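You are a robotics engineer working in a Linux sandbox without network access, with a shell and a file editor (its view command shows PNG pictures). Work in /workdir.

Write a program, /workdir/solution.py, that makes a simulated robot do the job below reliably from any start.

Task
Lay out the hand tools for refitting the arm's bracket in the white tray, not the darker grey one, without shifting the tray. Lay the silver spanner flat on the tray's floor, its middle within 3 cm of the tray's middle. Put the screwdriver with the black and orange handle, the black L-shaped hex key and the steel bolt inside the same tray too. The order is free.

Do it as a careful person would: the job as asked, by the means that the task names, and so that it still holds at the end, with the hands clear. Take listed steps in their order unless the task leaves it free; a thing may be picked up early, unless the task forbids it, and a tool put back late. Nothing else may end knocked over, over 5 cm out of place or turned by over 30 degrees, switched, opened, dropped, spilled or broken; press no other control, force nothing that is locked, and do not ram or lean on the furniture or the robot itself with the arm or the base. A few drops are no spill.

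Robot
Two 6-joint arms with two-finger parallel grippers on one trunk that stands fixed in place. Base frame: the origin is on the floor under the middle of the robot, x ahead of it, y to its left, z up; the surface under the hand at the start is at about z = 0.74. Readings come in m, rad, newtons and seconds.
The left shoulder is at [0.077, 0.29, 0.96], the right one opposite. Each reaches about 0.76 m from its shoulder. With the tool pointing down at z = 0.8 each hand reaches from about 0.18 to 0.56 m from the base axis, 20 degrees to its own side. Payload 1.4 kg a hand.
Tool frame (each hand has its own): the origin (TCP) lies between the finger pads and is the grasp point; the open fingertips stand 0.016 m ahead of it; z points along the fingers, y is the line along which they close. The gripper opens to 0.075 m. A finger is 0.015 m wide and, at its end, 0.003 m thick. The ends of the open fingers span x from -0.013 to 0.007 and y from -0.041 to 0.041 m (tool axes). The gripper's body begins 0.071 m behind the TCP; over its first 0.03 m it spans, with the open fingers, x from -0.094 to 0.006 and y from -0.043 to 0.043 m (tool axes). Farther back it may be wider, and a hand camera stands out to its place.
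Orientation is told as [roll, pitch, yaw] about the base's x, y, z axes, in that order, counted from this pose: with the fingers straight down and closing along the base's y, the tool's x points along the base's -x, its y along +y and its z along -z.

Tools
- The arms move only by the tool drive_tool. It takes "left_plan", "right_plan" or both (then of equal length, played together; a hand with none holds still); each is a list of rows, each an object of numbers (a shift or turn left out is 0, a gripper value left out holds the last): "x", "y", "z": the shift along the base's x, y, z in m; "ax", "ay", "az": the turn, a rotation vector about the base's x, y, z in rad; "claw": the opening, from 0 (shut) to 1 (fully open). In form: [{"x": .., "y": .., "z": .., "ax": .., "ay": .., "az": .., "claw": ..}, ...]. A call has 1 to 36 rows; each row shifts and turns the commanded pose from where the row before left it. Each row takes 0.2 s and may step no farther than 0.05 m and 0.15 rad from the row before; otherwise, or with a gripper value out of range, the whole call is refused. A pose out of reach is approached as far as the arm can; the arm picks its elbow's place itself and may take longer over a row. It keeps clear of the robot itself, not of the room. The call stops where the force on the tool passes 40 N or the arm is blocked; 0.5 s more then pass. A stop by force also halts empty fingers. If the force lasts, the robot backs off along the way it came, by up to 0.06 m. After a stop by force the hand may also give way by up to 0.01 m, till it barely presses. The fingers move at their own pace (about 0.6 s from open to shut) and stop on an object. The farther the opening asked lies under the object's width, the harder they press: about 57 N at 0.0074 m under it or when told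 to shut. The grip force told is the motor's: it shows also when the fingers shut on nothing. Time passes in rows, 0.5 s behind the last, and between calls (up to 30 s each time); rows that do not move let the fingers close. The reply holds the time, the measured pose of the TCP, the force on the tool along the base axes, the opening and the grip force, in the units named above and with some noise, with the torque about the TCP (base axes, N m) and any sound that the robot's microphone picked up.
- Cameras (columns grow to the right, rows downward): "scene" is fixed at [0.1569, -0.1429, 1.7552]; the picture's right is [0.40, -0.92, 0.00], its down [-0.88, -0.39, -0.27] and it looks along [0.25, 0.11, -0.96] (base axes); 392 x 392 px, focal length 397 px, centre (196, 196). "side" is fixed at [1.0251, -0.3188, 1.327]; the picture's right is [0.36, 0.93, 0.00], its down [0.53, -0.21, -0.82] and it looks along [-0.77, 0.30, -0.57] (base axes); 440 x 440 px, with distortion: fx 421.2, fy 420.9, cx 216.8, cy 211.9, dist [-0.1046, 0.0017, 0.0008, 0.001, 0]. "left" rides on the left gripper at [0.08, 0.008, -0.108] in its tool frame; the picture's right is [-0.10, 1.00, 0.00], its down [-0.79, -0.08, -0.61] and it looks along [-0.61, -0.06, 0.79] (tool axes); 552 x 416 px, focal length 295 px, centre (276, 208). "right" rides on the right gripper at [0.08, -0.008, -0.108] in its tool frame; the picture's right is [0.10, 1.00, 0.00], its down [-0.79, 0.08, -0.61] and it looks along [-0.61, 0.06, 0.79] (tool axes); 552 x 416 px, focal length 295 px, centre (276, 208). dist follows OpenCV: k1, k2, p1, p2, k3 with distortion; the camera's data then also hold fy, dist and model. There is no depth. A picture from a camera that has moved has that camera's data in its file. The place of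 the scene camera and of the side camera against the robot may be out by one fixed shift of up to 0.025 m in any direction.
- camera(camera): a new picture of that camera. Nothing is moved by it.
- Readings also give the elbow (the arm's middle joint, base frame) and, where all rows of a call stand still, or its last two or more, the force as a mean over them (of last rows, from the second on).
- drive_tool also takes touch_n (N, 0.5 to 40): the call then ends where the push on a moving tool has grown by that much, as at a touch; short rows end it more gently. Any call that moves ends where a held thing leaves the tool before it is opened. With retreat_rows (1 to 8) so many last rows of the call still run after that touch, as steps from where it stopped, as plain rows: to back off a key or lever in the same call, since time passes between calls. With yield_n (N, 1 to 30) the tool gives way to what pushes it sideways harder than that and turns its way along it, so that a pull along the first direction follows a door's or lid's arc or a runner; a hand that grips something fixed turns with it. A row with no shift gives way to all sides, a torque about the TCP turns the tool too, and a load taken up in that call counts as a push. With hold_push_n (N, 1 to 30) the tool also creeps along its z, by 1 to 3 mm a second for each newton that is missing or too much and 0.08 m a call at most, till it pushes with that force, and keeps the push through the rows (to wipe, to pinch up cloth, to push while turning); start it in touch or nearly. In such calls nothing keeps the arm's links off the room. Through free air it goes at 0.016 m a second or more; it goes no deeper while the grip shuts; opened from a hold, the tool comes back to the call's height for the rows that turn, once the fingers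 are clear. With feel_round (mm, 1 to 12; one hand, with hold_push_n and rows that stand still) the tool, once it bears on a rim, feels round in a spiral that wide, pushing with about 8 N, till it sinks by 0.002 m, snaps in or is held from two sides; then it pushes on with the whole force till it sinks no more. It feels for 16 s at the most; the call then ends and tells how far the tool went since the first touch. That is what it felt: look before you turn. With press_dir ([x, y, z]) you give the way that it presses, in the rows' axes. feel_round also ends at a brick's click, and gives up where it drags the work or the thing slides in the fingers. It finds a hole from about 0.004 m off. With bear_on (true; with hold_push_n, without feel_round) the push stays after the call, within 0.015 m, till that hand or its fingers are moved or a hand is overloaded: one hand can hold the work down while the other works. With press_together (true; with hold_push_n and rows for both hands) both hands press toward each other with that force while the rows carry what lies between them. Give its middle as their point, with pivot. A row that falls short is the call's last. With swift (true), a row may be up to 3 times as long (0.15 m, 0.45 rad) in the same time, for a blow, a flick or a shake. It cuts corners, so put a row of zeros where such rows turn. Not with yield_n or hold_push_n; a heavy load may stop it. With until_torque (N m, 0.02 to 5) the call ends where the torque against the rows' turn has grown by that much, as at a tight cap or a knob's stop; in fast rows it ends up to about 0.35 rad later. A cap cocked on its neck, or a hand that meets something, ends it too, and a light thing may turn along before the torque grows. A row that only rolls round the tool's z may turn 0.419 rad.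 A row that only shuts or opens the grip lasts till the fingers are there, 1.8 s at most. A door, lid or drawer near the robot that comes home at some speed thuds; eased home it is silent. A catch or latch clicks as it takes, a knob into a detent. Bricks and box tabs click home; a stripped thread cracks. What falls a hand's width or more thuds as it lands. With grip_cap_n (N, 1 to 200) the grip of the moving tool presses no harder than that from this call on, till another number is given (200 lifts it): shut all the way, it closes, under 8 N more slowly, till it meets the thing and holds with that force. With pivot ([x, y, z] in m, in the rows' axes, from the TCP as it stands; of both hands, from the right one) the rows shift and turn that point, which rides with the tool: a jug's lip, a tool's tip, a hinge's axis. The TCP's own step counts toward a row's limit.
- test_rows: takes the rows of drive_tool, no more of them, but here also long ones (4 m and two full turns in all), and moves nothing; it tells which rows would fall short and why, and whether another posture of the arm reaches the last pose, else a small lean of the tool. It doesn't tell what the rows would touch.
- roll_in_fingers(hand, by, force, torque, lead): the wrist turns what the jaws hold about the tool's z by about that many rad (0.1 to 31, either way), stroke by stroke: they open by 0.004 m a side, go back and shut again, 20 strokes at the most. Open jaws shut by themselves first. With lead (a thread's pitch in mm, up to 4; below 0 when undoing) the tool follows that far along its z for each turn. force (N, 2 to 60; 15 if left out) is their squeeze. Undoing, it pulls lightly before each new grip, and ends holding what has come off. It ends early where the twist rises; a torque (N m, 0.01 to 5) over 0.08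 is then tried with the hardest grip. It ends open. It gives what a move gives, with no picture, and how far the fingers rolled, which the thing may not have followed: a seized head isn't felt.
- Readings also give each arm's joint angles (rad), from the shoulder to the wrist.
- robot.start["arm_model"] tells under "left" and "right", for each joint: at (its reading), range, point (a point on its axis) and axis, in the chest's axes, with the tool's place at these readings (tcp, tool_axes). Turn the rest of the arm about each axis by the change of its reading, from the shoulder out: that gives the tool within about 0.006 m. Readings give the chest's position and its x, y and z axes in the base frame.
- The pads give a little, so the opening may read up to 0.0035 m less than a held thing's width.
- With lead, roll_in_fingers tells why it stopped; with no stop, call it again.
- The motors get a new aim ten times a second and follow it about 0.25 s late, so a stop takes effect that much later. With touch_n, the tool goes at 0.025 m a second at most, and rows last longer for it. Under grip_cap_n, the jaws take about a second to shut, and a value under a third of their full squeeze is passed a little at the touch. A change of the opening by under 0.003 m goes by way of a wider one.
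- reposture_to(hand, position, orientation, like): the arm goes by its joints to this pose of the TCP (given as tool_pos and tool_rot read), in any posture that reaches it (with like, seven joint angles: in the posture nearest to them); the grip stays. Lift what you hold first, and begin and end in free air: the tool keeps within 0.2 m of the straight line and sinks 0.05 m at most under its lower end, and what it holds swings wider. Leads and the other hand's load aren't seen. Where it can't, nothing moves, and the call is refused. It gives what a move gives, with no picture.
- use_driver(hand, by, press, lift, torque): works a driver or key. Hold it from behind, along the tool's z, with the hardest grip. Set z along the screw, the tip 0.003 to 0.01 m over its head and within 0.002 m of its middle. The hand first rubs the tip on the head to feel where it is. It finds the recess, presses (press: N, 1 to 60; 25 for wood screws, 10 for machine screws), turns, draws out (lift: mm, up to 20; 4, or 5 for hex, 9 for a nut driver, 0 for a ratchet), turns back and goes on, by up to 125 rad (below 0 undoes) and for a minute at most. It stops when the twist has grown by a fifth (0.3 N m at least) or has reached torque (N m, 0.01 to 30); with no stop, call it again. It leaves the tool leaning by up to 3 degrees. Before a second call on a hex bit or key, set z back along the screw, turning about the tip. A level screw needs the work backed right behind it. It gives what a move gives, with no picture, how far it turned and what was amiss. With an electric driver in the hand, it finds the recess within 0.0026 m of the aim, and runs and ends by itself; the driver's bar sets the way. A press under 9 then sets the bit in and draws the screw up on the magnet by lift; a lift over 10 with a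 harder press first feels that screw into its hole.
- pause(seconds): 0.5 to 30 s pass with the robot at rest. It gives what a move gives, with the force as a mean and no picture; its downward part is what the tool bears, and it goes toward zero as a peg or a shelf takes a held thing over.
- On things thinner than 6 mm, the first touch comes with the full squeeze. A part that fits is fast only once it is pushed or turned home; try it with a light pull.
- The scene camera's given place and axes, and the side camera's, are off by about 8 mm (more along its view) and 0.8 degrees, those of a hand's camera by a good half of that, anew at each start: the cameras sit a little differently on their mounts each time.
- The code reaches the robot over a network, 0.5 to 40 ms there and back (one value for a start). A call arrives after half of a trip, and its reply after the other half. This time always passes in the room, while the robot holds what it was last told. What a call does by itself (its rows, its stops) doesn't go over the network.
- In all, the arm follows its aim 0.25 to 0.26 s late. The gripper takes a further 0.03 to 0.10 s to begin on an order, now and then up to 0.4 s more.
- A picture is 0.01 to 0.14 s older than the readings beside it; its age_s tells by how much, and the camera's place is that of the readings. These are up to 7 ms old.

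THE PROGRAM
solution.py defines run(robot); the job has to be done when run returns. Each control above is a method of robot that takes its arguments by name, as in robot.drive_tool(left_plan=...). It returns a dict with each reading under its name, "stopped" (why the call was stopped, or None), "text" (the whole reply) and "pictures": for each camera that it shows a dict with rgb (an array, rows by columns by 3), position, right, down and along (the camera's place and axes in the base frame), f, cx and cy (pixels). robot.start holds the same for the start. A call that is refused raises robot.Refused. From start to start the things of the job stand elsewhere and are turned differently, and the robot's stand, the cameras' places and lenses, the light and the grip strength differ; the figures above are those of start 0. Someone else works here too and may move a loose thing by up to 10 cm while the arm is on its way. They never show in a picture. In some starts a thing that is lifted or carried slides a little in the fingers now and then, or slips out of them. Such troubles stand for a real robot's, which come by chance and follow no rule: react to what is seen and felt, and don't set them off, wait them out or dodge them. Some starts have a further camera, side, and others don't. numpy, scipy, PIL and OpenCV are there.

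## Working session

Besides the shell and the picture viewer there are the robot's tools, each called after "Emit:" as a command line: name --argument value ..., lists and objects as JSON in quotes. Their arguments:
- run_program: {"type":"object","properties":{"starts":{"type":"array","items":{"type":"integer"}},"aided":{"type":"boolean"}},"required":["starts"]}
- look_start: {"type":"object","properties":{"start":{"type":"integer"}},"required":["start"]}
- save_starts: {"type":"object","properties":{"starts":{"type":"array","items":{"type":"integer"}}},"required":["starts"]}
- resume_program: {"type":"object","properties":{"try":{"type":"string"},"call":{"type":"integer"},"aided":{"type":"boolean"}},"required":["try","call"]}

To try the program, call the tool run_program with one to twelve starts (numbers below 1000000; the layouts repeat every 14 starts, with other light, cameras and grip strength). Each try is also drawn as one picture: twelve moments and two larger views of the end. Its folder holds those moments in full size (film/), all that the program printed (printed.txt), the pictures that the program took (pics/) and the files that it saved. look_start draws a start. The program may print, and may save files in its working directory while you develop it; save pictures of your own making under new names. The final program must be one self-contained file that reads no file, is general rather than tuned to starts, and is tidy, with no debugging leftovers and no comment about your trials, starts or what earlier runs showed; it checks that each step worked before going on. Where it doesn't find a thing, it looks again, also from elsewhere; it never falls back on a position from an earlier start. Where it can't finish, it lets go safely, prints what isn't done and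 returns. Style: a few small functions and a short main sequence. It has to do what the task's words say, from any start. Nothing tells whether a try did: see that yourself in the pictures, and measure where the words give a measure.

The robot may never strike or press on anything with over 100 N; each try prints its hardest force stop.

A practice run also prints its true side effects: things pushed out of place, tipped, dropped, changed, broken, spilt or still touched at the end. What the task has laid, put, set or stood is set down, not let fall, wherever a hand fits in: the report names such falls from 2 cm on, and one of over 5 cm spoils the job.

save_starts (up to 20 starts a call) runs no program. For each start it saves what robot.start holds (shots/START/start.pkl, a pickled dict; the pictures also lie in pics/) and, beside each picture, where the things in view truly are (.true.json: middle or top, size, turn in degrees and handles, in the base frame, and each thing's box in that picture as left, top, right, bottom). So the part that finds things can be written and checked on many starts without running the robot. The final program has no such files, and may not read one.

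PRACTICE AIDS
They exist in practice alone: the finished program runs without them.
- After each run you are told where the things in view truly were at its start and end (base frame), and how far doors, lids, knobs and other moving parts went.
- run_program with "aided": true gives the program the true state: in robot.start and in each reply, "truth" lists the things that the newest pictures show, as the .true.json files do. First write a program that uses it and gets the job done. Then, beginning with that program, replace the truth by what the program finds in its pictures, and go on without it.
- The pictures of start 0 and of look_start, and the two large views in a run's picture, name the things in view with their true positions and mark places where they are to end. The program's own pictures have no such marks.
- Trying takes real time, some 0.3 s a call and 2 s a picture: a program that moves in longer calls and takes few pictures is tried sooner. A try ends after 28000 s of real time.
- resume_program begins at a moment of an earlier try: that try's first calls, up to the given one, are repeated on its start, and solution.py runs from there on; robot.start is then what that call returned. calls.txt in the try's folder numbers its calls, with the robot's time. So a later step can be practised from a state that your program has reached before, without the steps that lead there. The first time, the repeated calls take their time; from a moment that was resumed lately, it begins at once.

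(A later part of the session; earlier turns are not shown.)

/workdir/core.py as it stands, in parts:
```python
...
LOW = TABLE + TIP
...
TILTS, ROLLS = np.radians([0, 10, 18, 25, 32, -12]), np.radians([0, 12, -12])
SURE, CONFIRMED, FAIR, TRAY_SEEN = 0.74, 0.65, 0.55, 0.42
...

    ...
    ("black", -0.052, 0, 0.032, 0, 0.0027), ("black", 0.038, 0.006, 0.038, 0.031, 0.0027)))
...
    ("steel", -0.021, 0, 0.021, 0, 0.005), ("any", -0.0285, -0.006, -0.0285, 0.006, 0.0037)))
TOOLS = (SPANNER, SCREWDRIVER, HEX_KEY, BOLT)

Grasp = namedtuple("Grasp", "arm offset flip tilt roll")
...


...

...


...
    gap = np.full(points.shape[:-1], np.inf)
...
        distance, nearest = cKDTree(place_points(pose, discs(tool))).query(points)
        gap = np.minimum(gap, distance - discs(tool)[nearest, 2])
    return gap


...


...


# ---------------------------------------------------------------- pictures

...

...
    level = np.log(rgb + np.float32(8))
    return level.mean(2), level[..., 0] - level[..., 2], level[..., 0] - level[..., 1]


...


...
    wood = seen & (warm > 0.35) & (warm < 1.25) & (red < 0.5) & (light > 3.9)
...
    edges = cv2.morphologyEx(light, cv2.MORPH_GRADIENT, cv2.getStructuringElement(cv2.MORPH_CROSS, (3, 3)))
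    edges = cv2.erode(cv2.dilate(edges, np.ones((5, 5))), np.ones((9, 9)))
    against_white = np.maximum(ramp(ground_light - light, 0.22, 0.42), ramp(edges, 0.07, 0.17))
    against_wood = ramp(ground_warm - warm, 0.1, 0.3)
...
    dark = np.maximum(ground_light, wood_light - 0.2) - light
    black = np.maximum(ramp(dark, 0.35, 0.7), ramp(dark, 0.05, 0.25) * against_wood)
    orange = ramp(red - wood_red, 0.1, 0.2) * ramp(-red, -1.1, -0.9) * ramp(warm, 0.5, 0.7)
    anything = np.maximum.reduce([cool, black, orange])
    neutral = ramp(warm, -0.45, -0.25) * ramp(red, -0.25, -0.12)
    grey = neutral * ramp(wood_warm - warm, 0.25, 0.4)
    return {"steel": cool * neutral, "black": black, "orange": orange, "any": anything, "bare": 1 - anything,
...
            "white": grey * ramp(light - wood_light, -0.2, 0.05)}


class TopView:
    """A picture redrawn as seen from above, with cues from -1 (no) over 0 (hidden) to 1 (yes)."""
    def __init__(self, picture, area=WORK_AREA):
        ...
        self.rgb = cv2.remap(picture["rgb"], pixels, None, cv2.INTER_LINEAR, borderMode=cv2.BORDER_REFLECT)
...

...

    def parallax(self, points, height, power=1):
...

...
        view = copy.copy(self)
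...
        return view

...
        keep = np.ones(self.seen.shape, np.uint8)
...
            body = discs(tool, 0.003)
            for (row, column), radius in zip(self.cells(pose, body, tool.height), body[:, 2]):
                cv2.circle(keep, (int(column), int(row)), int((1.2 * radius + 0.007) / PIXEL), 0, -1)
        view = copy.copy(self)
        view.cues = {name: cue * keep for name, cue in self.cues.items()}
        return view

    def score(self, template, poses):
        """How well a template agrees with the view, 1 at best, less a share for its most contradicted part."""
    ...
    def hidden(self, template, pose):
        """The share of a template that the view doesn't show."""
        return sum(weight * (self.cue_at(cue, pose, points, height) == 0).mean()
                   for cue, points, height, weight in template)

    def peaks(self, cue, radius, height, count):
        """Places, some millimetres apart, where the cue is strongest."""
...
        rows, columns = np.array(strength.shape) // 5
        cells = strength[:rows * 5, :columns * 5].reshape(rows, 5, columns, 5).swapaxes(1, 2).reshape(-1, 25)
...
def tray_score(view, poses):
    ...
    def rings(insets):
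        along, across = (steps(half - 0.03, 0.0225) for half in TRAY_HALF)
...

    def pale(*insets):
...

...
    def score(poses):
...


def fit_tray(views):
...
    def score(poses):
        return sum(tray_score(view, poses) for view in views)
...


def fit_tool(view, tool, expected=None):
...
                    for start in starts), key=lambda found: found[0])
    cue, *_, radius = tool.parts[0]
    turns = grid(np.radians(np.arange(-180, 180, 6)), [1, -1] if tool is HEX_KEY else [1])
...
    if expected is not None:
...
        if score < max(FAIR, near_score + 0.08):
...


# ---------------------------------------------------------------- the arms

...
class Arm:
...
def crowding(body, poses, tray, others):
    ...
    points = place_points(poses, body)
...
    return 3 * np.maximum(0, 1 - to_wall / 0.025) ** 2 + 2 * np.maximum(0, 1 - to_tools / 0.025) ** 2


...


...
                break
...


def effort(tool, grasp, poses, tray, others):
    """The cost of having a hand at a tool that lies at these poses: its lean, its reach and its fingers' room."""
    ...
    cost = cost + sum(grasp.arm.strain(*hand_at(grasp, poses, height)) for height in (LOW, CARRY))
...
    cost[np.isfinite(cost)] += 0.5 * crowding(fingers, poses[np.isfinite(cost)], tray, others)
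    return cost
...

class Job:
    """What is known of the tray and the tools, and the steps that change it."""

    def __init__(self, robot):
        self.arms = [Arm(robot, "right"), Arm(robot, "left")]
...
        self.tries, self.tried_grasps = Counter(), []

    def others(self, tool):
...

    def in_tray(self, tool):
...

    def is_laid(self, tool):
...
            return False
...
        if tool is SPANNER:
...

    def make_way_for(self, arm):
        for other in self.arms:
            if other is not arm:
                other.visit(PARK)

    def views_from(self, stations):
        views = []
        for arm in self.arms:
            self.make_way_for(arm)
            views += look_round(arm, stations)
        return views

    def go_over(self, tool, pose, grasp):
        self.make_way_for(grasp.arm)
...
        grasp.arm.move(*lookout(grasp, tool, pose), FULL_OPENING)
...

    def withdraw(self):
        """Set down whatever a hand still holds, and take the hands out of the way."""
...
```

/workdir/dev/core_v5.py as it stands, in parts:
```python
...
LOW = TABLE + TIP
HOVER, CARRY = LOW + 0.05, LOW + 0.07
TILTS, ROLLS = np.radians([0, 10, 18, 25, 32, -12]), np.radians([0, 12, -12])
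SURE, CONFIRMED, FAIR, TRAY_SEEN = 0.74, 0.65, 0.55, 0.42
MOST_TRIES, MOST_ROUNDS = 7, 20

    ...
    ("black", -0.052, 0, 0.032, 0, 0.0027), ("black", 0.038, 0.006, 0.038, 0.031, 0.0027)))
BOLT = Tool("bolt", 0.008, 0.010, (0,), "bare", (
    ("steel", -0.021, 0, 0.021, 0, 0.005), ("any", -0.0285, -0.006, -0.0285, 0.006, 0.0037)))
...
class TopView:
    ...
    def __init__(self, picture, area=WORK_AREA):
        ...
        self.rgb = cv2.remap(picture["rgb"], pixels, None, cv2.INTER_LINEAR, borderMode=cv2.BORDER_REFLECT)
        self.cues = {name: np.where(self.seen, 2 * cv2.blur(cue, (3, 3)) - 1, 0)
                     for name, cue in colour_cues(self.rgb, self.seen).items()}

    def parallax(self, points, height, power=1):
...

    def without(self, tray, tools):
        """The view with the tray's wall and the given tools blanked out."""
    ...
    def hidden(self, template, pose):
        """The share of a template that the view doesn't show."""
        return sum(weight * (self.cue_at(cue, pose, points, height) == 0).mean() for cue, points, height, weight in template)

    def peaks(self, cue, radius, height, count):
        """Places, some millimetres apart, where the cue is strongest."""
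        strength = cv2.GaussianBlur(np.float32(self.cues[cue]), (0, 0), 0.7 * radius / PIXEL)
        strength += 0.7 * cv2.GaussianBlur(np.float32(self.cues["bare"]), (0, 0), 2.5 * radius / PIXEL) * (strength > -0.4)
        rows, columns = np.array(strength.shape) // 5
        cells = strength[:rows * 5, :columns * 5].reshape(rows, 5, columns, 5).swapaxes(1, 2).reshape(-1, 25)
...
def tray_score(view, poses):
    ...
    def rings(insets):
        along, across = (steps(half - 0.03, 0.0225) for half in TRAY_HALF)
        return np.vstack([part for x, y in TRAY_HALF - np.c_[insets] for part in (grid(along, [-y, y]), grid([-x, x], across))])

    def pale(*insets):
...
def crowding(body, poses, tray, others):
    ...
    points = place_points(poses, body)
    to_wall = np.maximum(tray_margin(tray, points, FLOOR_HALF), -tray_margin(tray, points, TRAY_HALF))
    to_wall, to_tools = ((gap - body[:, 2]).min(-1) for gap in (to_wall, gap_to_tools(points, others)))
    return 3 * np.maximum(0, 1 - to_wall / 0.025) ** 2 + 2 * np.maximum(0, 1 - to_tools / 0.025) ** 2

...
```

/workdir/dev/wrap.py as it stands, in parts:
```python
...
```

```bash
cd /workdir && cmp core.py dev/core_v5.py && cat > /tmp/edit6.py <<'EOF'
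s = open('/workdir/core.py').read()
def rep(a, b):
    global s
    assert s.count(a) == 1, (s.count(a), a)
    s = s.replace(a, b)
def between(a, b, new):
    global s
    i = s.index(a); j = s.index(b, i)
    s = s[:i] + new + s[j:]

rep("HOVER, CARRY = LOW + 0.05, LOW + 0.07", "HOVER, CARRY = LOW + 0.05, LOW + 0.115")
rep("MOST_TRIES, MOST_ROUNDS = 7, 20", "MOST_TRIES, MOST_ROUNDS = 8, 30")
rep('BOLT = Tool("bolt", 0.008, 0.010, (0,), "bare", (', 'BOLT = Tool("bolt", 0.008, 0.010, (-0.005, 0.01), "bare", (')
rep('Grasp = namedtuple("Grasp", "arm offset flip tilt roll")\n',
    'Grasp = namedtuple("Grasp", "arm offset flip tilt roll")\nSighting = namedtuple("Sighting", "score pose tray")\n')
between("def gap_to_tools(", "# ---------------------------------------------------------------- pictures", '''def gap_to_wall(points, tray):
    return np.maximum(tray_margin(tray, points, FLOOR_HALF), -tray_margin(tray, points, TRAY_HALF))


def gap_to_tools(points, others):
    """Distance from points to the nearest of the others, which are pairs of a tool and its pose."""
    gap = np.full(points.shape[:-1], np.inf)
    for tool, pose in others:
        distance, nearest = cKDTree(place_points(pose, discs(tool))).query(points)
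        gap = np.minimum(gap, distance - discs(tool)[nearest, 2])
    return gap


def displacement(pose, origin):
    """How far a pose lies along and across another one, and how far it is turned from it."""
    c, s = np.cos(origin[2]), np.sin(origin[2])
    return np.r_[(pose[:2] - origin[:2]) @ [[c, -s], [s, c]], wrap(pose[2] - origin[2])]


def shifted(pose, along, across):
    c, s = np.cos(pose[2]), np.sin(pose[2])
    return pose + (along * c - across * s, along * s + across * c, 0, 0)


''')

between("def colour_cues(", "class TopView", '''def shades(rgb):
    """Brightness, red against blue and red against green, as logarithms."""
    level = np.log(rgb + np.float32(8))
    return level.mean(2), level[..., 0] - level[..., 2], level[..., 0] - level[..., 1]


def backdrop(rgb, regions):
    """The picture without its small things, smoothed within each region by itself."""
    result = rgb.copy()
    for region in filter(np.any, regions):
        filled = np.where(region[..., None], rgb, np.uint8(np.median(rgb[region], 0)))
        result[region] = cv2.medianBlur(filled, 101)[region]
    return result


def colour_cues(rgb, seen, in_tray):
    """Maps from 0 to 1 of what each pixel looks like, judged against the wood and against its backdrop."""
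    light, warm, red = shades(rgb)
    ground_light, ground_warm, _ = shades(backdrop(rgb, (seen & in_tray, seen & ~in_tray)))
    wood = seen & (warm > 0.35) & (warm < 1.25) & (red < 0.5) & (light > 3.9)
    wood_light, wood_warm, wood_red = [np.median(x[wood]) for x in (light, warm, red)] if wood.any() else (5, 0.7, 0.25)
    edges = cv2.morphologyEx(light, cv2.MORPH_GRADIENT, cv2.getStructuringElement(cv2.MORPH_CROSS, (3, 3)))
    edges = cv2.erode(cv2.dilate(edges, np.ones((5, 5))), np.ones((9, 9)))
    against_white = np.maximum(ramp(ground_light - light, 0.22, 0.42), ramp(edges, 0.07, 0.17))
    against_wood = ramp(ground_warm - warm, 0.1, 0.3)
    cool = np.maximum(against_wood, in_tray * against_white * ramp(wood_warm - warm, 0.1, 0.3))
    dark = np.maximum(ground_light, wood_light - 0.2) - light
    black = np.maximum(ramp(dark, 0.35, 0.7), ramp(dark, 0.05, 0.25) * against_wood)
    orange = ramp(red - wood_red, 0.1, 0.2) * ramp(-red, -1.1, -0.9) * ramp(warm, 0.5, 0.7)
    anything = np.maximum.reduce([cool, black, orange])
    neutral = ramp(warm, -0.45, -0.25) * ramp(red, -0.25, -0.12)
    grey = neutral * ramp(wood_warm - warm, 0.25, 0.4)
    return {"steel": cool * neutral, "black": black, "orange": orange, "any": anything, "bare": 1 - anything,
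            "not black": 1 - black, "grey": grey, "pale": grey * ramp(light - wood_light, -0.8, -0.5),
            "white": grey * ramp(light - wood_light, -0.2, 0.05)}


''')
rep('''        self.cues = {name: np.where(self.seen, 2 * cv2.blur(cue, (3, 3)) - 1, 0)
                     for name, cue in colour_cues(self.rgb, self.seen).items()}
''', '''        self.tray, self.cues = None, self.read_cues(np.zeros_like(self.seen), self.seen)

    def read_cues(self, in_tray, shown):
        return {name: np.where(shown, np.float32(2 * cv2.blur(cue, (3, 3)) - 1), 0)
                for name, cue in colour_cues(self.rgb, self.seen, in_tray).items()}
''')
between("    def without(self, tray, tools):", "    def score(self", '''    def around_tray(self, guess):
        """The view with the tray placed in it, and with the tray's wall and all large things blanked out."""
        view = copy.copy(self)
        view.tray = refit_tray(self, guess)[1]
        corners = np.array([(-1, -1), (-1, 1), (1, 1), (1, -1)]) * (TRAY_HALF - 0.005)
        rings = [self.cells(view.tray, corners, height)[:, ::-1].copy() for height in np.linspace(0, RIM, 6)]
        in_tray = cv2.fillConvexPoly(np.zeros(self.seen.shape, np.uint8), cv2.convexHull(np.vstack(rings)), 1) > 0
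        wall = cv2.polylines(np.zeros(self.seen.shape, np.uint8), rings, True, 1, 16) > 0
        large = cv2.morphologyEx(np.uint8((self.cues["grey"] > 0) & ~in_tray), cv2.MORPH_OPEN, np.ones((71, 71)))
        view.cues = self.read_cues(in_tray, self.seen & ~wall & (cv2.dilate(large, np.ones((7, 7))) == 0))
        return view

    def without(self, others):
        """The view with these tools blanked out."""
        keep = np.ones(self.seen.shape, np.uint8)
        for tool, pose in others:
            body = discs(tool, 0.003)
            for (row, column), radius in zip(self.cells(pose, body, tool.height), body[:, 2]):
                cv2.circle(keep, (int(column), int(row)), int((1.2 * radius + 0.007) / PIXEL), 0, -1)
        view = copy.copy(self)
        view.cues = {name: cue * keep for name, cue in self.cues.items()}
        return view

''')
rep('''        return sum(weight * (self.cue_at(cue, pose, points, height) == 0).mean() for cue, points, height, weight in template)
''', '''        return sum(weight * (self.cue_at(cue, pose, points, height) == 0).mean()
                   for cue, points, height, weight in template)
''')
rep('''        strength = cv2.GaussianBlur(np.float32(self.cues[cue]), (0, 0), 0.7 * radius / PIXEL)
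        strength += 0.7 * cv2.GaussianBlur(np.float32(self.cues["bare"]), (0, 0), 2.5 * radius / PIXEL) * (strength > -0.4)
''', '''        strength = cv2.GaussianBlur(self.cues[cue], (0, 0), 0.7 * radius / PIXEL)
        strength += 0.7 * cv2.GaussianBlur(self.cues["bare"], (0, 0), 2.5 * radius / PIXEL) * (strength > -0.4)
''')
rep('''        return np.vstack([part for x, y in TRAY_HALF - np.c_[insets] for part in (grid(along, [-y, y]), grid([-x, x], across))])
''', '''        return np.vstack([np.r_[grid(along, [-y, y]), grid([-x, x], across)] for x, y in TRAY_HALF - np.c_[insets]])
''')
between("def fit_tray(views):", "# ---------------------------------------------------------------- the arms", '''def refit_tray(view, guess):
    """The tray's score and pose in one view; what the view doesn't show stays as guessed."""
    def score(poses):
        return tray_score(view, poses) - (poses - guess) ** 2 @ (200, 200, 8, 0)
    pose = climb(score, guess, (0.005, 0.003, 0.002, 0.001), 0.15)[1]
    return tray_score(view, pose), pose


def fit_tray(views):
    """The tray's score in the view that shows it best, and its mean pose over the views that show it well."""
    def score(poses):
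        return sum(tray_score(view, poses) for view in views)
    places = combine(grid(np.arange(0.3, 0.75, 0.015), steps(0.45, 0.015)), [(0, 1)])
    filled = sum(view.cue_at("pale", places, grid(*[steps(0.1, 0.025)] * 2), FLOOR) for view in views).mean(-1)
    poses = combine(places[np.argsort(-filled)[:150], :2], grid(np.radians(np.arange(-90, 90, 6)), [1]))
    guess = climb(score, poses[score(poses).argmax()], (0.006, 0.004, 0.002), 0.15)[1]
    scores, poses = zip(*(refit_tray(view, guess) for view in views))
    return max(scores), np.average(poses, 0, np.maximum(scores, 0.01) ** 3)


def fit_tool(view, tool, expected=None):
    """The best sighting of the tool in a view. A fit where it was expected gets the benefit of the doubt."""
    def best_of(poses, count):
        starts = poses[np.argsort(-view.score(COARSE[tool], poses))[:count]]
        return max((climb(lambda near: view.score(FINE[tool], near), start, (0.002, 0.001, 0.0005), 0.05)
                    for start in starts), key=lambda found: found[0])
    cue, *_, radius = tool.parts[0]
    turns = grid(np.radians(np.arange(-180, 180, 6)), [1, -1] if tool is HEX_KEY else [1])
    score, pose = best_of(combine(view.peaks(cue, radius, tool.height, 900), turns), 12)
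    if expected is not None:
        near_score, near = best_of(expected + grid(*[steps(0.018, 0.003)] * 2, steps(0.2, 0.05), [0]), 4)
        if score < max(FAIR, near_score + 0.08):
            hidden = min(view.hidden(FINE[tool], place) for place in (expected, near))
            score, pose = near_score + 0.1 + 0.5 * hidden, near
    return Sighting(score, pose, view.tray)


''')

# planning
rep('''    to_wall = np.maximum(tray_margin(tray, points, FLOOR_HALF), -tray_margin(tray, points, TRAY_HALF))
    to_wall, to_tools = ((gap - body[:, 2]).min(-1) for gap in (to_wall, gap_to_tools(points, others)))
''', '''    to_wall, to_tools = ((gap - body[:, 2]).min(-1) for gap in (gap_to_wall(points, tray), gap_to_tools(points, others)))
''')
rep('''def effort(tool, grasp, poses, tray, others):''', '''def fingertips(grasp, across):
    """The footprint, in the tool's frame, of fingers that stand at these distances from its middle line."""
    return grid(grasp.offset + np.cos(grasp.flip) * np.array([-0.016, 0.002, 0.02]), across, [0.005])


def straddle(tool, grasp, pose, tray, others):
    """The pose to aim at and the opening with which each finger comes down as far from the tool as there is room."""
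    def reach(side):
        for play in np.linspace(PLAY, 0.006, 5):
            points = place_points(pose * (1, 1, 1, 0) + (0, 0, 0, 1), fingertips(grasp, [side * (tool.width + play) / 2]))
            if min(gap_to_wall(points, tray).min(), gap_to_tools(points, others).min()) > 0.004:
                break
        return (tool.width + play) / 2
    left, right = reach(1), reach(-1)
    return shifted(pose, 0, (left - right) / 2), left + right


def effort(tool, grasp, poses, tray, others):''')
rep('''    along = grasp.offset + np.cos(grasp.flip) * np.array([-0.016, 0.002, 0.02])
    fingers = grid(along, np.array([-0.5, 0.5]) * (tool.width + PLAY), [0.005])
''', '''    fingers = fingertips(grasp, np.array([-0.5, 0.5]) * (tool.width + PLAY))
''')

between("class Job:", "    def withdraw(self):", '''class Job:
    """What is known of the tray and the tools, and the steps that change it."""

    def __init__(self, robot):
        self.arms = [Arm(robot, "right"), Arm(robot, "left")]
        self.tray, self.seen, self.spots, self.set_down = None, {}, {}, set()
        self.tries, self.tried_grasps = Counter(), []

    def others(self, tool):
        return [(other, sighting.pose) for other, sighting in self.seen.items() if other is not tool]

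    def in_tray(self, tool):
        body, (_, pose, tray) = discs(tool), self.seen[tool]
        return (tray_margin(tray, place_points(pose, body), TRAY_HALF) - body[:, 2]).min() > 0.002

    def is_laid(self, tool):
        """Whether the tool has been set down by a hand and is seen in its place, out of the spanner's way."""
        if tool not in self.set_down or tool not in self.seen or not self.in_tray(tool):
            return False
        _, pose, tray = self.seen[tool]
        if tool is SPANNER:
            return np.linalg.norm(pose[:2] - tray[:2]) < 0.021 and gap_to_tools(
                place_points(pose, discs(tool)), self.others(tool)).min() > 0
        return self.is_laid(SPANNER) or gap_to_tools(tray[None, :2], [(tool, pose)])[0] > 0.025

    def make_way_for(self, arm):
        for other in self.arms:
            if other is not arm:
                other.visit(PARK)

    def views_from(self, stations):
        views = []
        for arm in self.arms:
            self.make_way_for(arm)
            views += look_round(arm, stations)
        return views

    def go_over(self, tool, pose, grasp):
        self.make_way_for(grasp.arm)
        grasp.arm.rise(CARRY - 0.04)
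        grasp.arm.move(*lookout(grasp, tool, pose), FULL_OPENING)

    def look_at(self, arm, tool, expected):
        """A sighting of the tool in a new picture of this hand."""
        view = arm.view(area=(expected[:2] - 0.28, expected[:2] + 0.28)).around_tray(self.tray)
        return fit_tool(view.without(self.others(tool)), tool, expected)

    def look_closer(self, tool, sighting):
        """A doubtful sighting checked from above; one that is out of reach scores nothing."""
        ways = grasps(self.arms, tool, sighting.pose, self.tray, [])
        if not ways:
            return sighting._replace(score=0)
        grasp = ways[0][1]
        self.go_over(tool, sighting.pose, grasp)
        return self.look_at(grasp.arm, tool, sighting.pose)

    def find(self, tool, views):
        """Look for the tool in these views; if it isn't found, its place becomes unknown."""
        expected = self.seen.pop(tool).pose if tool in self.seen else None
        sightings = [fit_tool(view.without(self.others(tool)), tool, expected) for view in views]
        for sighting in sorted(sightings, key=lambda found: -found.score)[:4]:
            if FAIR < sighting.score < SURE:
                sighting = self.look_closer(tool, sighting)
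            if sighting.score > CONFIRMED:
                self.seen[tool] = sighting
                return

    def survey(self):
        """Find the tray and the tools; what the near views don't show is looked for from farther out."""
        views = self.views_from(NEAR_SURVEY)
        score, tray = fit_tray(views)
        if score < TRAY_SEEN:
            score, tray = fit_tray(views + self.views_from(FAR_SURVEY))
        if score < TRAY_SEEN:
            raise Setback("the white tray is not to be seen")
        self.tray, views = tray, [view.around_tray(tray) for view in views]
        for tool in TOOLS:
            self.find(tool, views)
        missing = [tool for tool in TOOLS if tool not in self.seen]
        views = [view.around_tray(tray) for view in self.views_from(FAR_SURVEY)] if missing else []
        for tool in missing:
            self.find(tool, views)

    def still_there(self, arm, tool, aslant=False):
        """Update the tool's pose from this hand's view; returns whether it is where it was thought to be.

        A view from low behind the tool tells little of how far ahead it lies, so that part is kept.
        """
        expected = self.seen[tool].pose
        sighting = self.look_at(arm, tool, expected)
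        along, across, turn = displacement(sighting.pose, expected)
        stayed = abs(along) < (0.03 if aslant else 0.02) and abs(across) < 0.015 and abs(turn) < 0.2
        if sighting.score < (FAIR if stayed else CONFIRMED):
            raise Setback(f"the {tool.name} is not where it was expected")
        self.seen[tool] = sighting._replace(pose=shifted(sighting.pose, -along * (stayed and aslant), 0))
        return stayed

    def room_for_screwdriver(self, spanner_spots):
        """What it would cost to bring the screwdriver, for each way of laying the spanner."""
        if SCREWDRIVER not in self.seen or self.is_laid(SCREWDRIVER):
            return 0
        pose = self.seen[SCREWDRIVER].pose
        spots, costs = spots_for(SCREWDRIVER, pose, self.tray, [])
        ways = grasps(self.arms, SCREWDRIVER, pose, self.tray, [])
        totals = np.minimum(routes(SCREWDRIVER, ways, spots, costs, self.tray, [], np.inf)[0], 10)
        best, body = np.argsort(totals)[:400], discs(SCREWDRIVER, 0.02)
        return [(totals[best] + crowding(body, spots[best], self.tray, [(SPANNER, spot)])).min()
                for spot in spanner_spots]

    def plan(self, tool, held=None):
        """The best grasp, the spot in the tray, and the grasp as it is when the tool is set down there."""
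        pose, others = self.seen[tool].pose, self.others(tool)
        tray = self.seen[tool].tray if self.in_tray(tool) else self.tray
        ways = [(0, held)] if held else [(cost + 0.5 * self.tried_grasps.count((tool, grasp)), grasp)
                                         for cost, grasp in grasps(self.arms, tool, pose, tray, others)]
        others += [(other, spot) for other, spot in self.spots.items() if other is not tool]
        spots, costs = spots_for(tool, pose, tray, others)
        if tool is SPANNER:
            costs += self.room_for_screwdriver(spots)
        totals, best = routes(tool, ways, spots, costs, tray, others)
        if not np.isfinite(totals.min()):
            raise Setback(f"no hand can bring the {tool.name} to the tray")
        k = totals.argmin()
        return best[k, 0], spots[k], best[k, 1]

    def reserve_spots(self, tools):
        """Share out the tray's floor; the spanner's place is kept free even while it hasn't been found."""
        self.spots = {} if SPANNER in self.seen else {SPANNER: self.tray}
        for tool in filter(self.seen.get, tools):
            with suppress(Setback):
                self.spots[tool] = self.plan(tool)[1]

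    def aim(self, tool, grasp):
        return straddle(tool, grasp, *self.seen[tool][1:], self.others(tool))

    def approach(self, tool):
        """Bring a hand over the tool, following it if it has moved; returns the grasp."""
        for _ in range(4):
            grasp = self.plan(tool)[0]
            self.tried_grasps.append((tool, grasp))
            self.go_over(tool, self.seen[tool].pose, grasp)
            if self.still_there(grasp.arm, tool):
                pose, opening = self.aim(tool, grasp)
                grasp.arm.move(*hand_at(grasp, pose, HOVER), opening)
                if self.still_there(grasp.arm, tool, aslant=True):
                    return grasp
            self.tried_grasps.pop()
        raise Setback(f"the {tool.name} does not stay in one place")

    def pick(self, tool, grasp):
        """Feel down to the ground, grip the tool and lift it; returns the grasp as it came out."""
        arm, in_tray = grasp.arm, self.in_tray(tool)
        pose, opening = self.aim(tool, grasp)
        if abs(opening - arm.opening) > 0.003:
            arm.set_opening(opening)
        target, hand = hand_at(grasp, pose, LOW + FLOOR * in_tray)
        if arm.lower(target, hand) > 0.009:
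            raise Setback(f"the fingers met something over the {tool.name}")
        arm.ease(1 if in_tray and not grasp.roll else 5)
        self.set_down.discard(tool)
        arm.set_opening(0)
        check_hold(arm, tool)
        offset = displacement(arm.position + hand @ PADS, pose)[0]
        arm.rise(CARRY)
        check_hold(arm, tool)
        return grasp._replace(offset=offset)

    def put(self, tool, held):
        """Carry the tool over, set it down on the tray's floor and see where it lies."""
        arm = held.arm
        _, spot, grasp = self.plan(tool, held)
        arm.move(*hand_at(grasp, spot, CARRY), pace=0.03)
        check_hold(arm, tool)
        height = arm.lower(*hand_at(grasp, spot, LOW + FLOOR), patience=2)
        check_hold(arm, tool)
        arm.release()
        self.seen[tool] = Sighting(0, spot, self.tray)
        self.spots.pop(tool, None)
        if height < 0.03:
            self.set_down.add(tool)
        self.go_over(tool, spot, grasp)
        self.still_there(arm, tool)
        if not self.is_laid(tool):
            raise Setback(f"the {tool.name} did not come to lie in its place")

    def work_round(self):
        """Survey the table and bring the tools that are not yet in place; returns whether there were any to try.

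        The large tools get their spots first, but the small ones are laid first, while the tray is still clear.
        """
        self.survey()
        waiting = [tool for tool in TOOLS if not self.is_laid(tool) and self.tries[tool] < MOST_TRIES]
        self.reserve_spots(waiting)
        for tool in reversed(waiting):
            self.tries[tool] += 1
            if tool in self.seen:
                self.put(tool, self.pick(tool, self.approach(tool)))
        return bool(waiting)

''')
open('/workdir/core.py', 'w').write(s)
EOF
python3 /tmp/edit6.py && python3 -c "import core" && awk 'length>120{print FILENAME":"FNR": "length}' core.py; wc -l core.py; cat dev/pl.py | head -30
```

```text
core.py:600: 121
core.py:613: 122
891 core.py
from lg import *
from util import truth
N={'cross screwdriver':'screwdriver','white tray':'tray'}
def layout(s):
    th={N.get(n,n):t for n,t in truth(s).items()}
    return {n:truepose(t,n) for n,t in th.items() if n in OFF},th
if __name__=='__main__':
  ims=[]
  for s in map(int,sys.argv[1:]) if sys.argv[1:] else range(14):
    P,th=layout(s)
    class Rb: start=load(s)
    job=Job(Rb); job.tray=P['tray']; job.poses={BY[n]:p for n,p in P.items() if n in BY}
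    for a in job.arms: a.wrist_error=np.radians([1,-2.5,1])
    im=np.full((330,480,3),255,np.uint8); px=lambda p:(int((0.6-p[1])*400),int((0.9-p[0])*400))
    def draw(t,p,c):
        for q,r in zip(place_points(p,discs(t,.003)),discs(t,.003)[:,2]): cv2.circle(im,px(q),max(1,int(r*400)),c,-1)
    for h in(TRAY_HALF,FLOOR_HALF): cv2.polylines(im,[np.array([px(q) for q in place_points(job.tray,np.array([(-1,-1),(-1,1),(1,1),(1,-1)])*h)])],True,(0,0,0))
    for n,t in th.items():
        if n not in OFF: cv2.circle(im,px(t['centre']),int(max(t['size'][:2])*200),(200,200,200),1)
    print('layout',s,job.tray); t0=time.time()
    for t,c in zip(TOOLS,((255,0,0),(0,128,255),(0,0,0),(0,160,0))):
        if t not in job.poses: print('unknown',t.name); continue
        draw(t,job.poses[t],c)
        try:
            g,spot,g2=job.plan(t); job.poses[t]=spot; draw(t,spot,c)
            p,h=hand_at(g2,spot,LOW); cv2.line(im,px(p),px(p+h@g.arm.mount),(0,0,255) if g.arm.side<0 else (255,0,255),1)
        except Setback as e: print('FAIL',t.name,e)
    print(round(time.time()-t0,1)); cv2.putText(im,str(s),(5,20),0,.7,(0,0,255),2); ims.append(im)
  cv2.imwrite('/workdir/dev/m1.png',tile(ims,4))
```

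```bash
cd /workdir && cat > /tmp/e.py <<'EOF'
s = open('/workdir/core.py').read()
def rep(a, b):
    global s
    assert s.count(a) == 1, (s.count(a), a)
    s = s.replace(a, b)
rep('''    c, s = np.cos(pose[2]), np.sin(pose[2])
    return pose + (along * c - across * s, along * s + across * c, 0, 0)
''', '''    return np.r_[place_points(pose, np.array([(along, across)]))[0], pose[2:]]
''')
rep("place_points(pose * (1, 1, 1, 0) + (0, 0, 0, 1), fingertips(", "place_points(pose, fingertips(")
rep('''    to_wall, to_tools = ((gap - body[:, 2]).min(-1) for gap in (gap_to_wall(points, tray), gap_to_tools(points, others)))
''', '''    to_wall = (gap_to_wall(points, tray) - body[:, 2]).min(-1)
    to_tools = (gap_to_tools(points, others) - body[:, 2]).min(-1)
''')
open('/workdir/core.py', 'w').write(s)

s = open('/workdir/dev/wrap.py').read()
rep('''    if view.seen.shape[0] < 600: print("look", tool.name, round(float(r[0]), 2), r[1])
    else: _FITS.append(r)''', '''    if view.seen.shape[0] < 600: print("look", tool.name, round(float(r[0]), 2), r[1], "tray", r[2][:3])
    else: _FITS.append(r[:2])''')
rep('p = self.poses.get(tool)', 'p = self.seen[tool].pose if tool in self.seen else None')
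rep('poses={t.name: p for t, p in job.poses.items()}', 'poses={t.name: p.pose for t, p in job.seen.items()}')
rep('''    print("plan" if held is None else "held",''', '''    if held is not None: _STATE["carry"] = tool.name
    if _STATE.get("reserving"): return r
    print("plan" if held is None else "held",''')
rep('''class _Robot:''', '''_STATE, _reserve = {}, Job.reserve_spots
def _newreserve(self, tools):
    _STATE["reserving"] = True; _reserve(self, tools); _STATE["reserving"] = False
Job.reserve_spots = _newreserve
def _inject(k):
    """drop the carried tool somewhere over the tray, once for each name in _INJECT"""
    name = _STATE.pop("carry", None)
    if name in _INJECT:
        _INJECT.remove(name); h = "left" if "left_plan" in k else "right"; rows = k[h + "_plan"]
        arm = [a for a in _JOB[0].arms if a.name == h][0]
        path = arm.position[:2] + np.cumsum([[r["x"], r["y"]] for r in rows], 0)
        over = np.flatnonzero(tray_margin(_JOB[0].tray, path, TRAY_HALF) > -0.01)
        rng = np.random.default_rng(int(abs(arm.position[0]) * 1e4))
        i = int(rng.choice(over[:max(1, 2 * len(over) // 3)])) if len(over) else len(rows) - 1
        rows[i]["claw"] = min(1, (arm.opening + 0.02) / FULL_OPENING); print("INJECT drop", name, "row", i, "of", len(rows))
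class _Robot:''')
rep('''            out = getattr(s.r, name)(**k); s.n += 1''', '''            if name == "drive_tool": _inject(k)
            out = getattr(s.r, name)(**k); s.n += 1''')
rep('''    _print([l for l in _OUT if "done" in l or l.startswith("Looking")])''', '''    _print([l.replace("Looking again: the ", "")[:46] for l in _OUT if "done" in l or l.startswith("Looking")])''')
open('/workdir/dev/wrap.py', 'w').write(s)
EOF
python3 /tmp/e.py && cat > build.sh <<'EOF'
#!/bin/sh
# dev build: ./build.sh ['"bolt","hex key"']  (names to drop on purpose)
cd /workdir; { cat core.py dev/wrap.py; echo "_INJECT = [$1]"; } > solution.py; python3 -c "import solution"
EOF
chmod +x build.sh && ./build.sh && cat > dev/pl2.py <<'EOF'
from pl import *
import core
from multiprocessing import Pool
def one(s):
    P,th=layout(s); t0=time.process_time()
    class Rb: start=load(s)
    job=Job(Rb); job.tray=P['tray']; job.seen={BY[n]:Sighting(1,p,P['tray']) for n,p in P.items() if n in BY}; out=[]
    for a in job.arms: a.wrist_error=np.radians([1,-3,1])
    im=np.full((330,480,3),255,np.uint8); px=lambda p:(int((0.6-p[1])*400),int((0.9-p[0])*400))
    def draw(t,p,c):
        for q,r in zip(place_points(p,discs(t,.003)),discs(t,.003)[:,2]): cv2.circle(im,px(q),max(1,int(r*400)),c,-1)
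    for h in(TRAY_HALF,FLOOR_HALF): cv2.polylines(im,[np.array([px(q) for q in place_points(job.tray,np.array([(-1,-1),(-1,1),(1,1),(1,-1)])*h)])],True,(0,0,0))
    job.reserve_spots(TOOLS)
    for t,c in reversed(list(zip(TOOLS,((255,0,0),(0,128,255),(0,0,0),(0,160,0))))):
        if t not in job.seen: out.append('?'); continue
        draw(t,job.seen[t].pose,c)
        try:
            g,spot,g2=job.plan(t); job.seen[t]=Sighting(1,spot,job.tray); job.set_down.add(t); job.spots.pop(t,None); draw(t,spot,c)
            out.append('%s%+d/%d/%d/%d e%.1f%s'%(g.arm.name[0],g.offset*1000,round(np.degrees(g.tilt)),round(np.degrees(g.roll)),round(np.degrees(g2.roll)),effort(t,g2,spot[None],job.tray,job.others(t))[0],'' if job.is_laid(t) else '!!'))
        except Setback as e: out.append('FAIL')
    cv2.putText(im,str(s),(5,20),0,.7,(0,0,255),2)
    return ' '.join('%-20s'%o for o in out)+' %.0fs'%(time.process_time()-t0),im[60:300,60:420]
if __name__=='__main__':
    with Pool(2) as p: R=p.map(one,range(14))
    for s,r in enumerate(R): print(' ',s,r[0])
    cv2.imwrite('/workdir/dev/m1.png',tile([r[1] for r in R],4))
EOF
cd dev && OMP_NUM_THREADS=1 python3 pl2.py
```

```text
  0 l-5/0/0/-12 e0.4     r-20/-12/0/12 e1.1   l+0/0/0/0 e0.1       r+0/18/0/-12 e1.0    5s
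  1 r-5/32/0/0 e0.7      r+0/0/0/0 e0.1       l+0/0/0/12 e0.3      r+0/18/0/0 e0.4      6s
  2 l-5/0/0/-12 e0.3     r+0/32/0/0 e0.6      l+0/0/0/0 e0.9       r+0/32/0/-12 e0.9    7s
  3 l-5/32/0/0 e0.9      r-20/0/0/-12 e0.7    l+0/0/0/-12 e0.2     r+0/32/0/0 e0.6      7s
  4 l-5/32/0/12 e1.1     r+0/32/0/0 e0.8      l+0/25/0/12 e1.5     r+0/32/0/-12 e0.9    10s
  5 l-5/25/0/12 e1.0     r+0/0/0/12 e0.3      l+0/32/0/0 e0.5      r+0/0/0/0 e0.2       6s
  6 r-5/32/0/-12 e1.0    r+0/25/0/-12 e0.6    l+0/25/0/12 e0.6     r+0/18/0/-12 e1.2    9s
  7 r-5/25/0/-12 e0.8    r+0/25/0/0 e1.2      l+0/18/0/12 e0.5     r+0/25/0/-12 e1.0    6s
  8 l-5/25/0/12 e0.6     r+0/0/0/12 e0.2      l+0/18/0/0 e0.6      r+0/0/0/12 e1.0      7s
  9 l-5/0/0/-12 e0.4     r-20/0/0/12 e0.6     l+0/0/0/0 e0.9       r+0/25/0/0 e0.9      6s
  10 r+10/18/0/0 e0.6     r+0/0/0/12 e1.6!!    l+0/0/0/-12 e0.3     r+0/32/0/0 e1.3      8s
  11 r-5/32/0/0 e0.9      r+0/18/0/0 e0.2      l+0/32/0/0 e0.5      r+0/32/0/12 e0.9     7s
  12 l-5/0/0/-12 e0.5     r+0/32/0/0 e0.8      l+0/10/0/12 e1.1     r+0/32/0/-12 e1.1    8s
  13 r-5/-12/0/0 e0.7     r+0/0/0/0 e0.0       l+0/25/0/-12 e0.7    r+0/18/0/0 e0.5      6s
```

View /workdir/dev/m1.png

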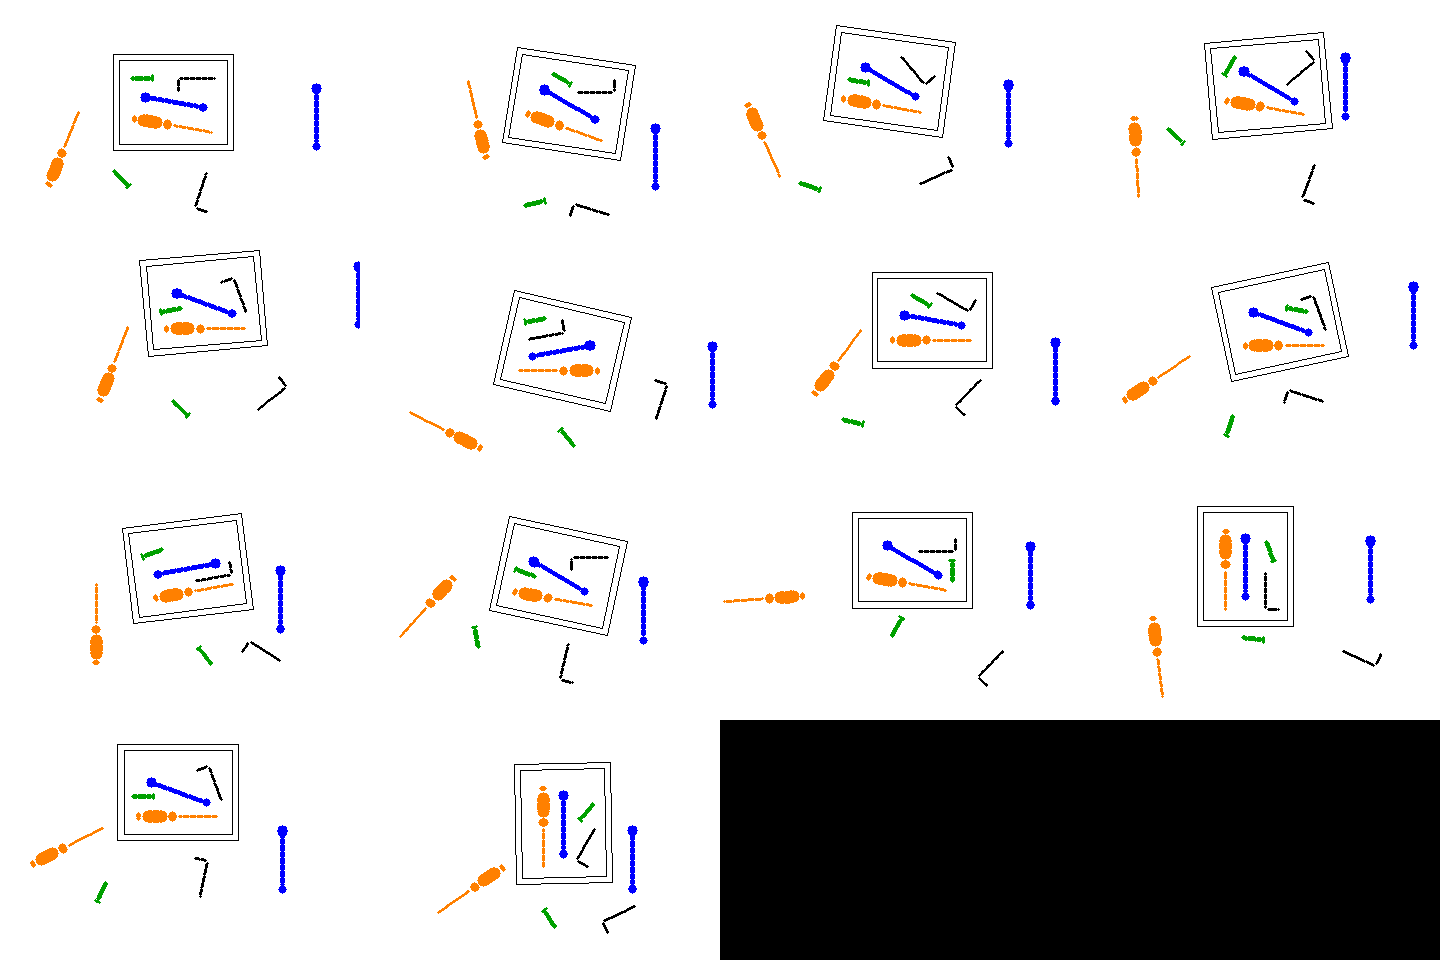

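```bash
cd /workdir && cat > /tmp/e.py <<'EOF'
s = open('/workdir/core.py').read()
def rep(a, b):
    global s
    assert s.count(a) == 1, (s.count(a), a)
    s = s.replace(a, b)
rep('''            return np.linalg.norm(pose[:2] - tray[:2]) < 0.021 and gap_to_tools(
                place_points(pose, discs(tool)), self.others(tool)).min() > 0
        return self.is_laid(SPANNER) or gap_to_tools(tray[None, :2], [(tool, pose)])[0] > 0.025
''', '''            gaps = gap_to_tools(place_points(pose, discs(tool)), self.others(tool)) - discs(tool)[:, 2]
            return np.linalg.norm(pose[:2] - tray[:2]) < 0.021 and gaps.min() > -0.002
        return self.is_laid(SPANNER) or gap_to_tools(tray[None, :2], [(tool, pose)])[0] > 0.014
''')
rep('''TOOLS = (SPANNER, SCREWDRIVER, HEX_KEY, BOLT)
''', '''TOOLS = (SPANNER, SCREWDRIVER, HEX_KEY, BOLT)
LAYING_ORDER = (BOLT, HEX_KEY, SPANNER, SCREWDRIVER)
''')
rep("for tool in reversed(waiting):", "for tool in sorted(waiting, key=LAYING_ORDER.index):")
open('/workdir/core.py', 'w').write(s)
EOF
python3 /tmp/e.py && ./build.sh && cd dev && cat > ev3.py <<'EOF'
# offline test of v6 perception: per picture and tool, the score at the truth and the best false score; tray refit
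from lg import *
import glob, core
from multiprocessing import Pool
from ev import cases
def job(name):
    run,cs=cases(name); res=[]
    for i,T in cs[:60]:
        e=run['log'][i]; tcp=e['arm']['position']; close=tcp[2]<0.9
        P={n:truepose(T[n],n) for n in OFF}
        if T['tray']['tilt']>3: continue
        near=min(BY,key=lambda n:np.linalg.norm(P[n][:2]-tcp[:2]-(tcp-e['pic']['position'])[:2]*0.3))
        v=mkview(run,e,(P[near][:2]-.28,P[near][:2]+.28) if close else WORK_AREA).around_tray(P['tray']*(1,1,1,0)+(0,0,0,1))
        for n in ([near] if close else BY):
            if T[n]['foot_top_z'][0]>0.76: continue
            t=BY[n]; names=list(BY)
            oth=[(BY[m],P[m]) for m in BY if m!=n and (close or names.index(m)<names.index(n) or tray_margin(P['tray'],P[m][:2],TRAY_HALF)>0)]
            w=v.without(oth)
            ps=P[n]+grid(*[steps(0.018,0.003)]*2,steps(0.2,0.05),[0])
            sc,p=max((climb(lambda q:w.score(FINE[t],q),q0,(0.002,0.001,0.0005),0.05) for q0 in ps[np.argsort(-w.score(COARSE[t],ps))[:4]]),key=lambda f:f[0])
            cell=np.clip(v.cells(p,discs(t),t.height),0,np.array(v.seen.shape)-1); vis=v.seen[cell[:,0],cell[:,1]].mean()
            fs,fp,_=fit_tool(w,t); far=np.linalg.norm(fp[:2]-P[n][:2])>0.025
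            gs,gp=(fs,fp) if far else fit_tool(w.without([(t,p)]),t)[:2]
            what=min(BY,key=lambda m:gap_to_tools(gp[None,:2],[(BY[m],P[m])])[0])
            if gap_to_tools(gp[None,:2],[(BY[what],P[what])])[0]>0.012:
                m=tray_margin(P['tray'],gp[:2],TRAY_HALF); what='wall' if -0.02<m<0.03 else 'floor' if m>0 else 'other'
            al,la,_=displacement(p,P[n]); rel=(p-v.tray-P[n]+P['tray'])[:2]
            res.append(dict(run=name,i=i,tool=n,close=close,low=tcp[2]<0.82,intray=tray_margin(P['tray'],P[n][:2],TRAY_HALF)>0,vis=vis,true=sc,refit=sc+.1+.5*w.hidden(FINE[t],p),wrong=0,along=al,lat=la,best=fs,bestfar=far,
                 bestyaw=abs(wrap(fp[2]-P[n][2])),false=gs,fp=gp,what=what,rel=np.linalg.norm(rel),abs=np.linalg.norm((p-P[n])[:2])))
    return res
if __name__=='__main__':
    from ev import report
    cv2.setNumThreads(1)
    names=sorted(d.split('/')[-2] for a in sys.argv[1:] for d in glob.glob(f'/workdir/runs/{a}*/log.pkl'))
    with Pool(2) as p: R=sum(p.map(job,names,1),[])
    pickle.dump(R,open('ev.pkl','wb')); report(R)
    for c in (0,1):
        q=[r for r in R if r['tool']=='spanner' and r['intray'] and r['close']==c and r['true']>.6 and not r['low']]
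        print('spanner in tray close' if c else 'spanner in tray far',len(q),'abs',(1000*np.percentile([r['abs'] for r in q],[50,90,100])).round(),'rel',(1000*np.percentile([r['rel'] for r in q],[50,90,100])).round())
EOF
time OMP_NUM_THREADS=1 python3 ev3.py 014_start0 014_start1 014_start3 014_start4 014_start5 014_start6 014_start8 015
```

```text
spanner     far table    n 33 true [0.45 0.67 0.82] refit [0.75 0.84] wrongplace [0. 0.] err90 [3. 4.] wrong best 0 flipped 1
spanner     far tray     n 35 true [0.6  0.63 0.71] refit [0.71 0.79] wrongplace [0. 0.] err90 [8. 4.] wrong best 0 flipped 13
spanner     close table  n 26 true [0.44 0.55 0.81] refit [0.76 0.79] wrongplace [0. 0.] err90 [8. 3.] wrong best 1 flipped 0
spanner     close tray   n 18 true [0.55 0.62 0.79] refit [0.81 0.85] wrongplace [0. 0.] err90 [15.  7.] wrong best 0 flipped 5
screwdriver far table    n 23 true [0.74 0.78 0.83] refit [0.84 0.91] wrongplace [0. 0.] err90 [5. 4.] wrong best 0 flipped 0
screwdriver far tray     n 40 true [0.2  0.28 0.67] refit [0.39 0.47] wrongplace [0. 0.] err90 [7. 8.] wrong best 3 flipped 2
screwdriver close table  n 20 true [0.29 0.54 0.76] refit [0.56 0.76] wrongplace [0. 0.] err90 [11.  4.] wrong best 1 flipped 0
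screwdriver close tray   n  9 true [0.59 0.7  0.77] refit [0.77 0.83] wrongplace [0. 0.] err90 [14.  4.] wrong best 1 flipped 0
hex key     far table    n 36 true [0.55 0.64 0.76] refit [0.65 0.74] wrongplace [0. 0.] err90 [4. 6.] wrong best 0 flipped 0
hex key     far tray     n 40 true [0.67 0.7  0.82] refit [0.77 0.8 ] wrongplace [0. 0.] err90 [4. 7.] wrong best 7 flipped 0
hex key     close table  n 24 true [0.51 0.58 0.71] refit [0.61 0.7 ] wrongplace [0. 0.] err90 [4. 7.] wrong best 0 flipped 0
hex key     close tray   n  9 true [0.84 0.87 0.92] refit [0.98 0.99] wrongplace [0. 0.] err90 [5. 4.] wrong best 0 flipped 0
      false on other        0.56(014s8:20) 0.56(014s8:0) 0.55(014s10:0) 0.55(014s12:32) n>.55: 5
bolt        far table    n 58 true [0.63 0.72 0.78] refit [0.78 0.84] wrongplace [0. 0.] err90 [8. 5.] wrong best 0 flipped 1
bolt        far tray     n 46 true [0.21 0.25 0.57] refit [0.43 0.62] wrongplace [0. 0.] err90 [11. 19.] wrong best 13 flipped 14
bolt        close table  n 20 true [0.62 0.69 0.74] refit [0.77 0.79] wrongplace [0. 0.] err90 [10.  7.] wrong best 0 flipped 0
bolt        close tray   n  7 true [0.54 0.59 0.68] refit [0.69 0.71] wrongplace [0. 0.] err90 [15.  2.] wrong best 0 flipped 1
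      false on floor        0.55(015s9:75) n>.55: 0
      false on other        0.62(014s6:17) 0.57(014s10:25) 0.55(015s9:50) 0.54(015s9:14) n>.55: 3
      false on screwdriver  0.64(014s12:0) 0.59(014s3:17) 0.52(014s4:23) 0.49(014s4:27) n>.55: 2
spanner in tray far 43 abs [ 4.  8. 11.] rel [ 7. 15. 20.]
spanner in tray close 13 abs [ 8. 16. 17.] rel [ 8. 20. 21.]
real	7m34.725s
user	12m25.694s
sys	0m20.009s
```

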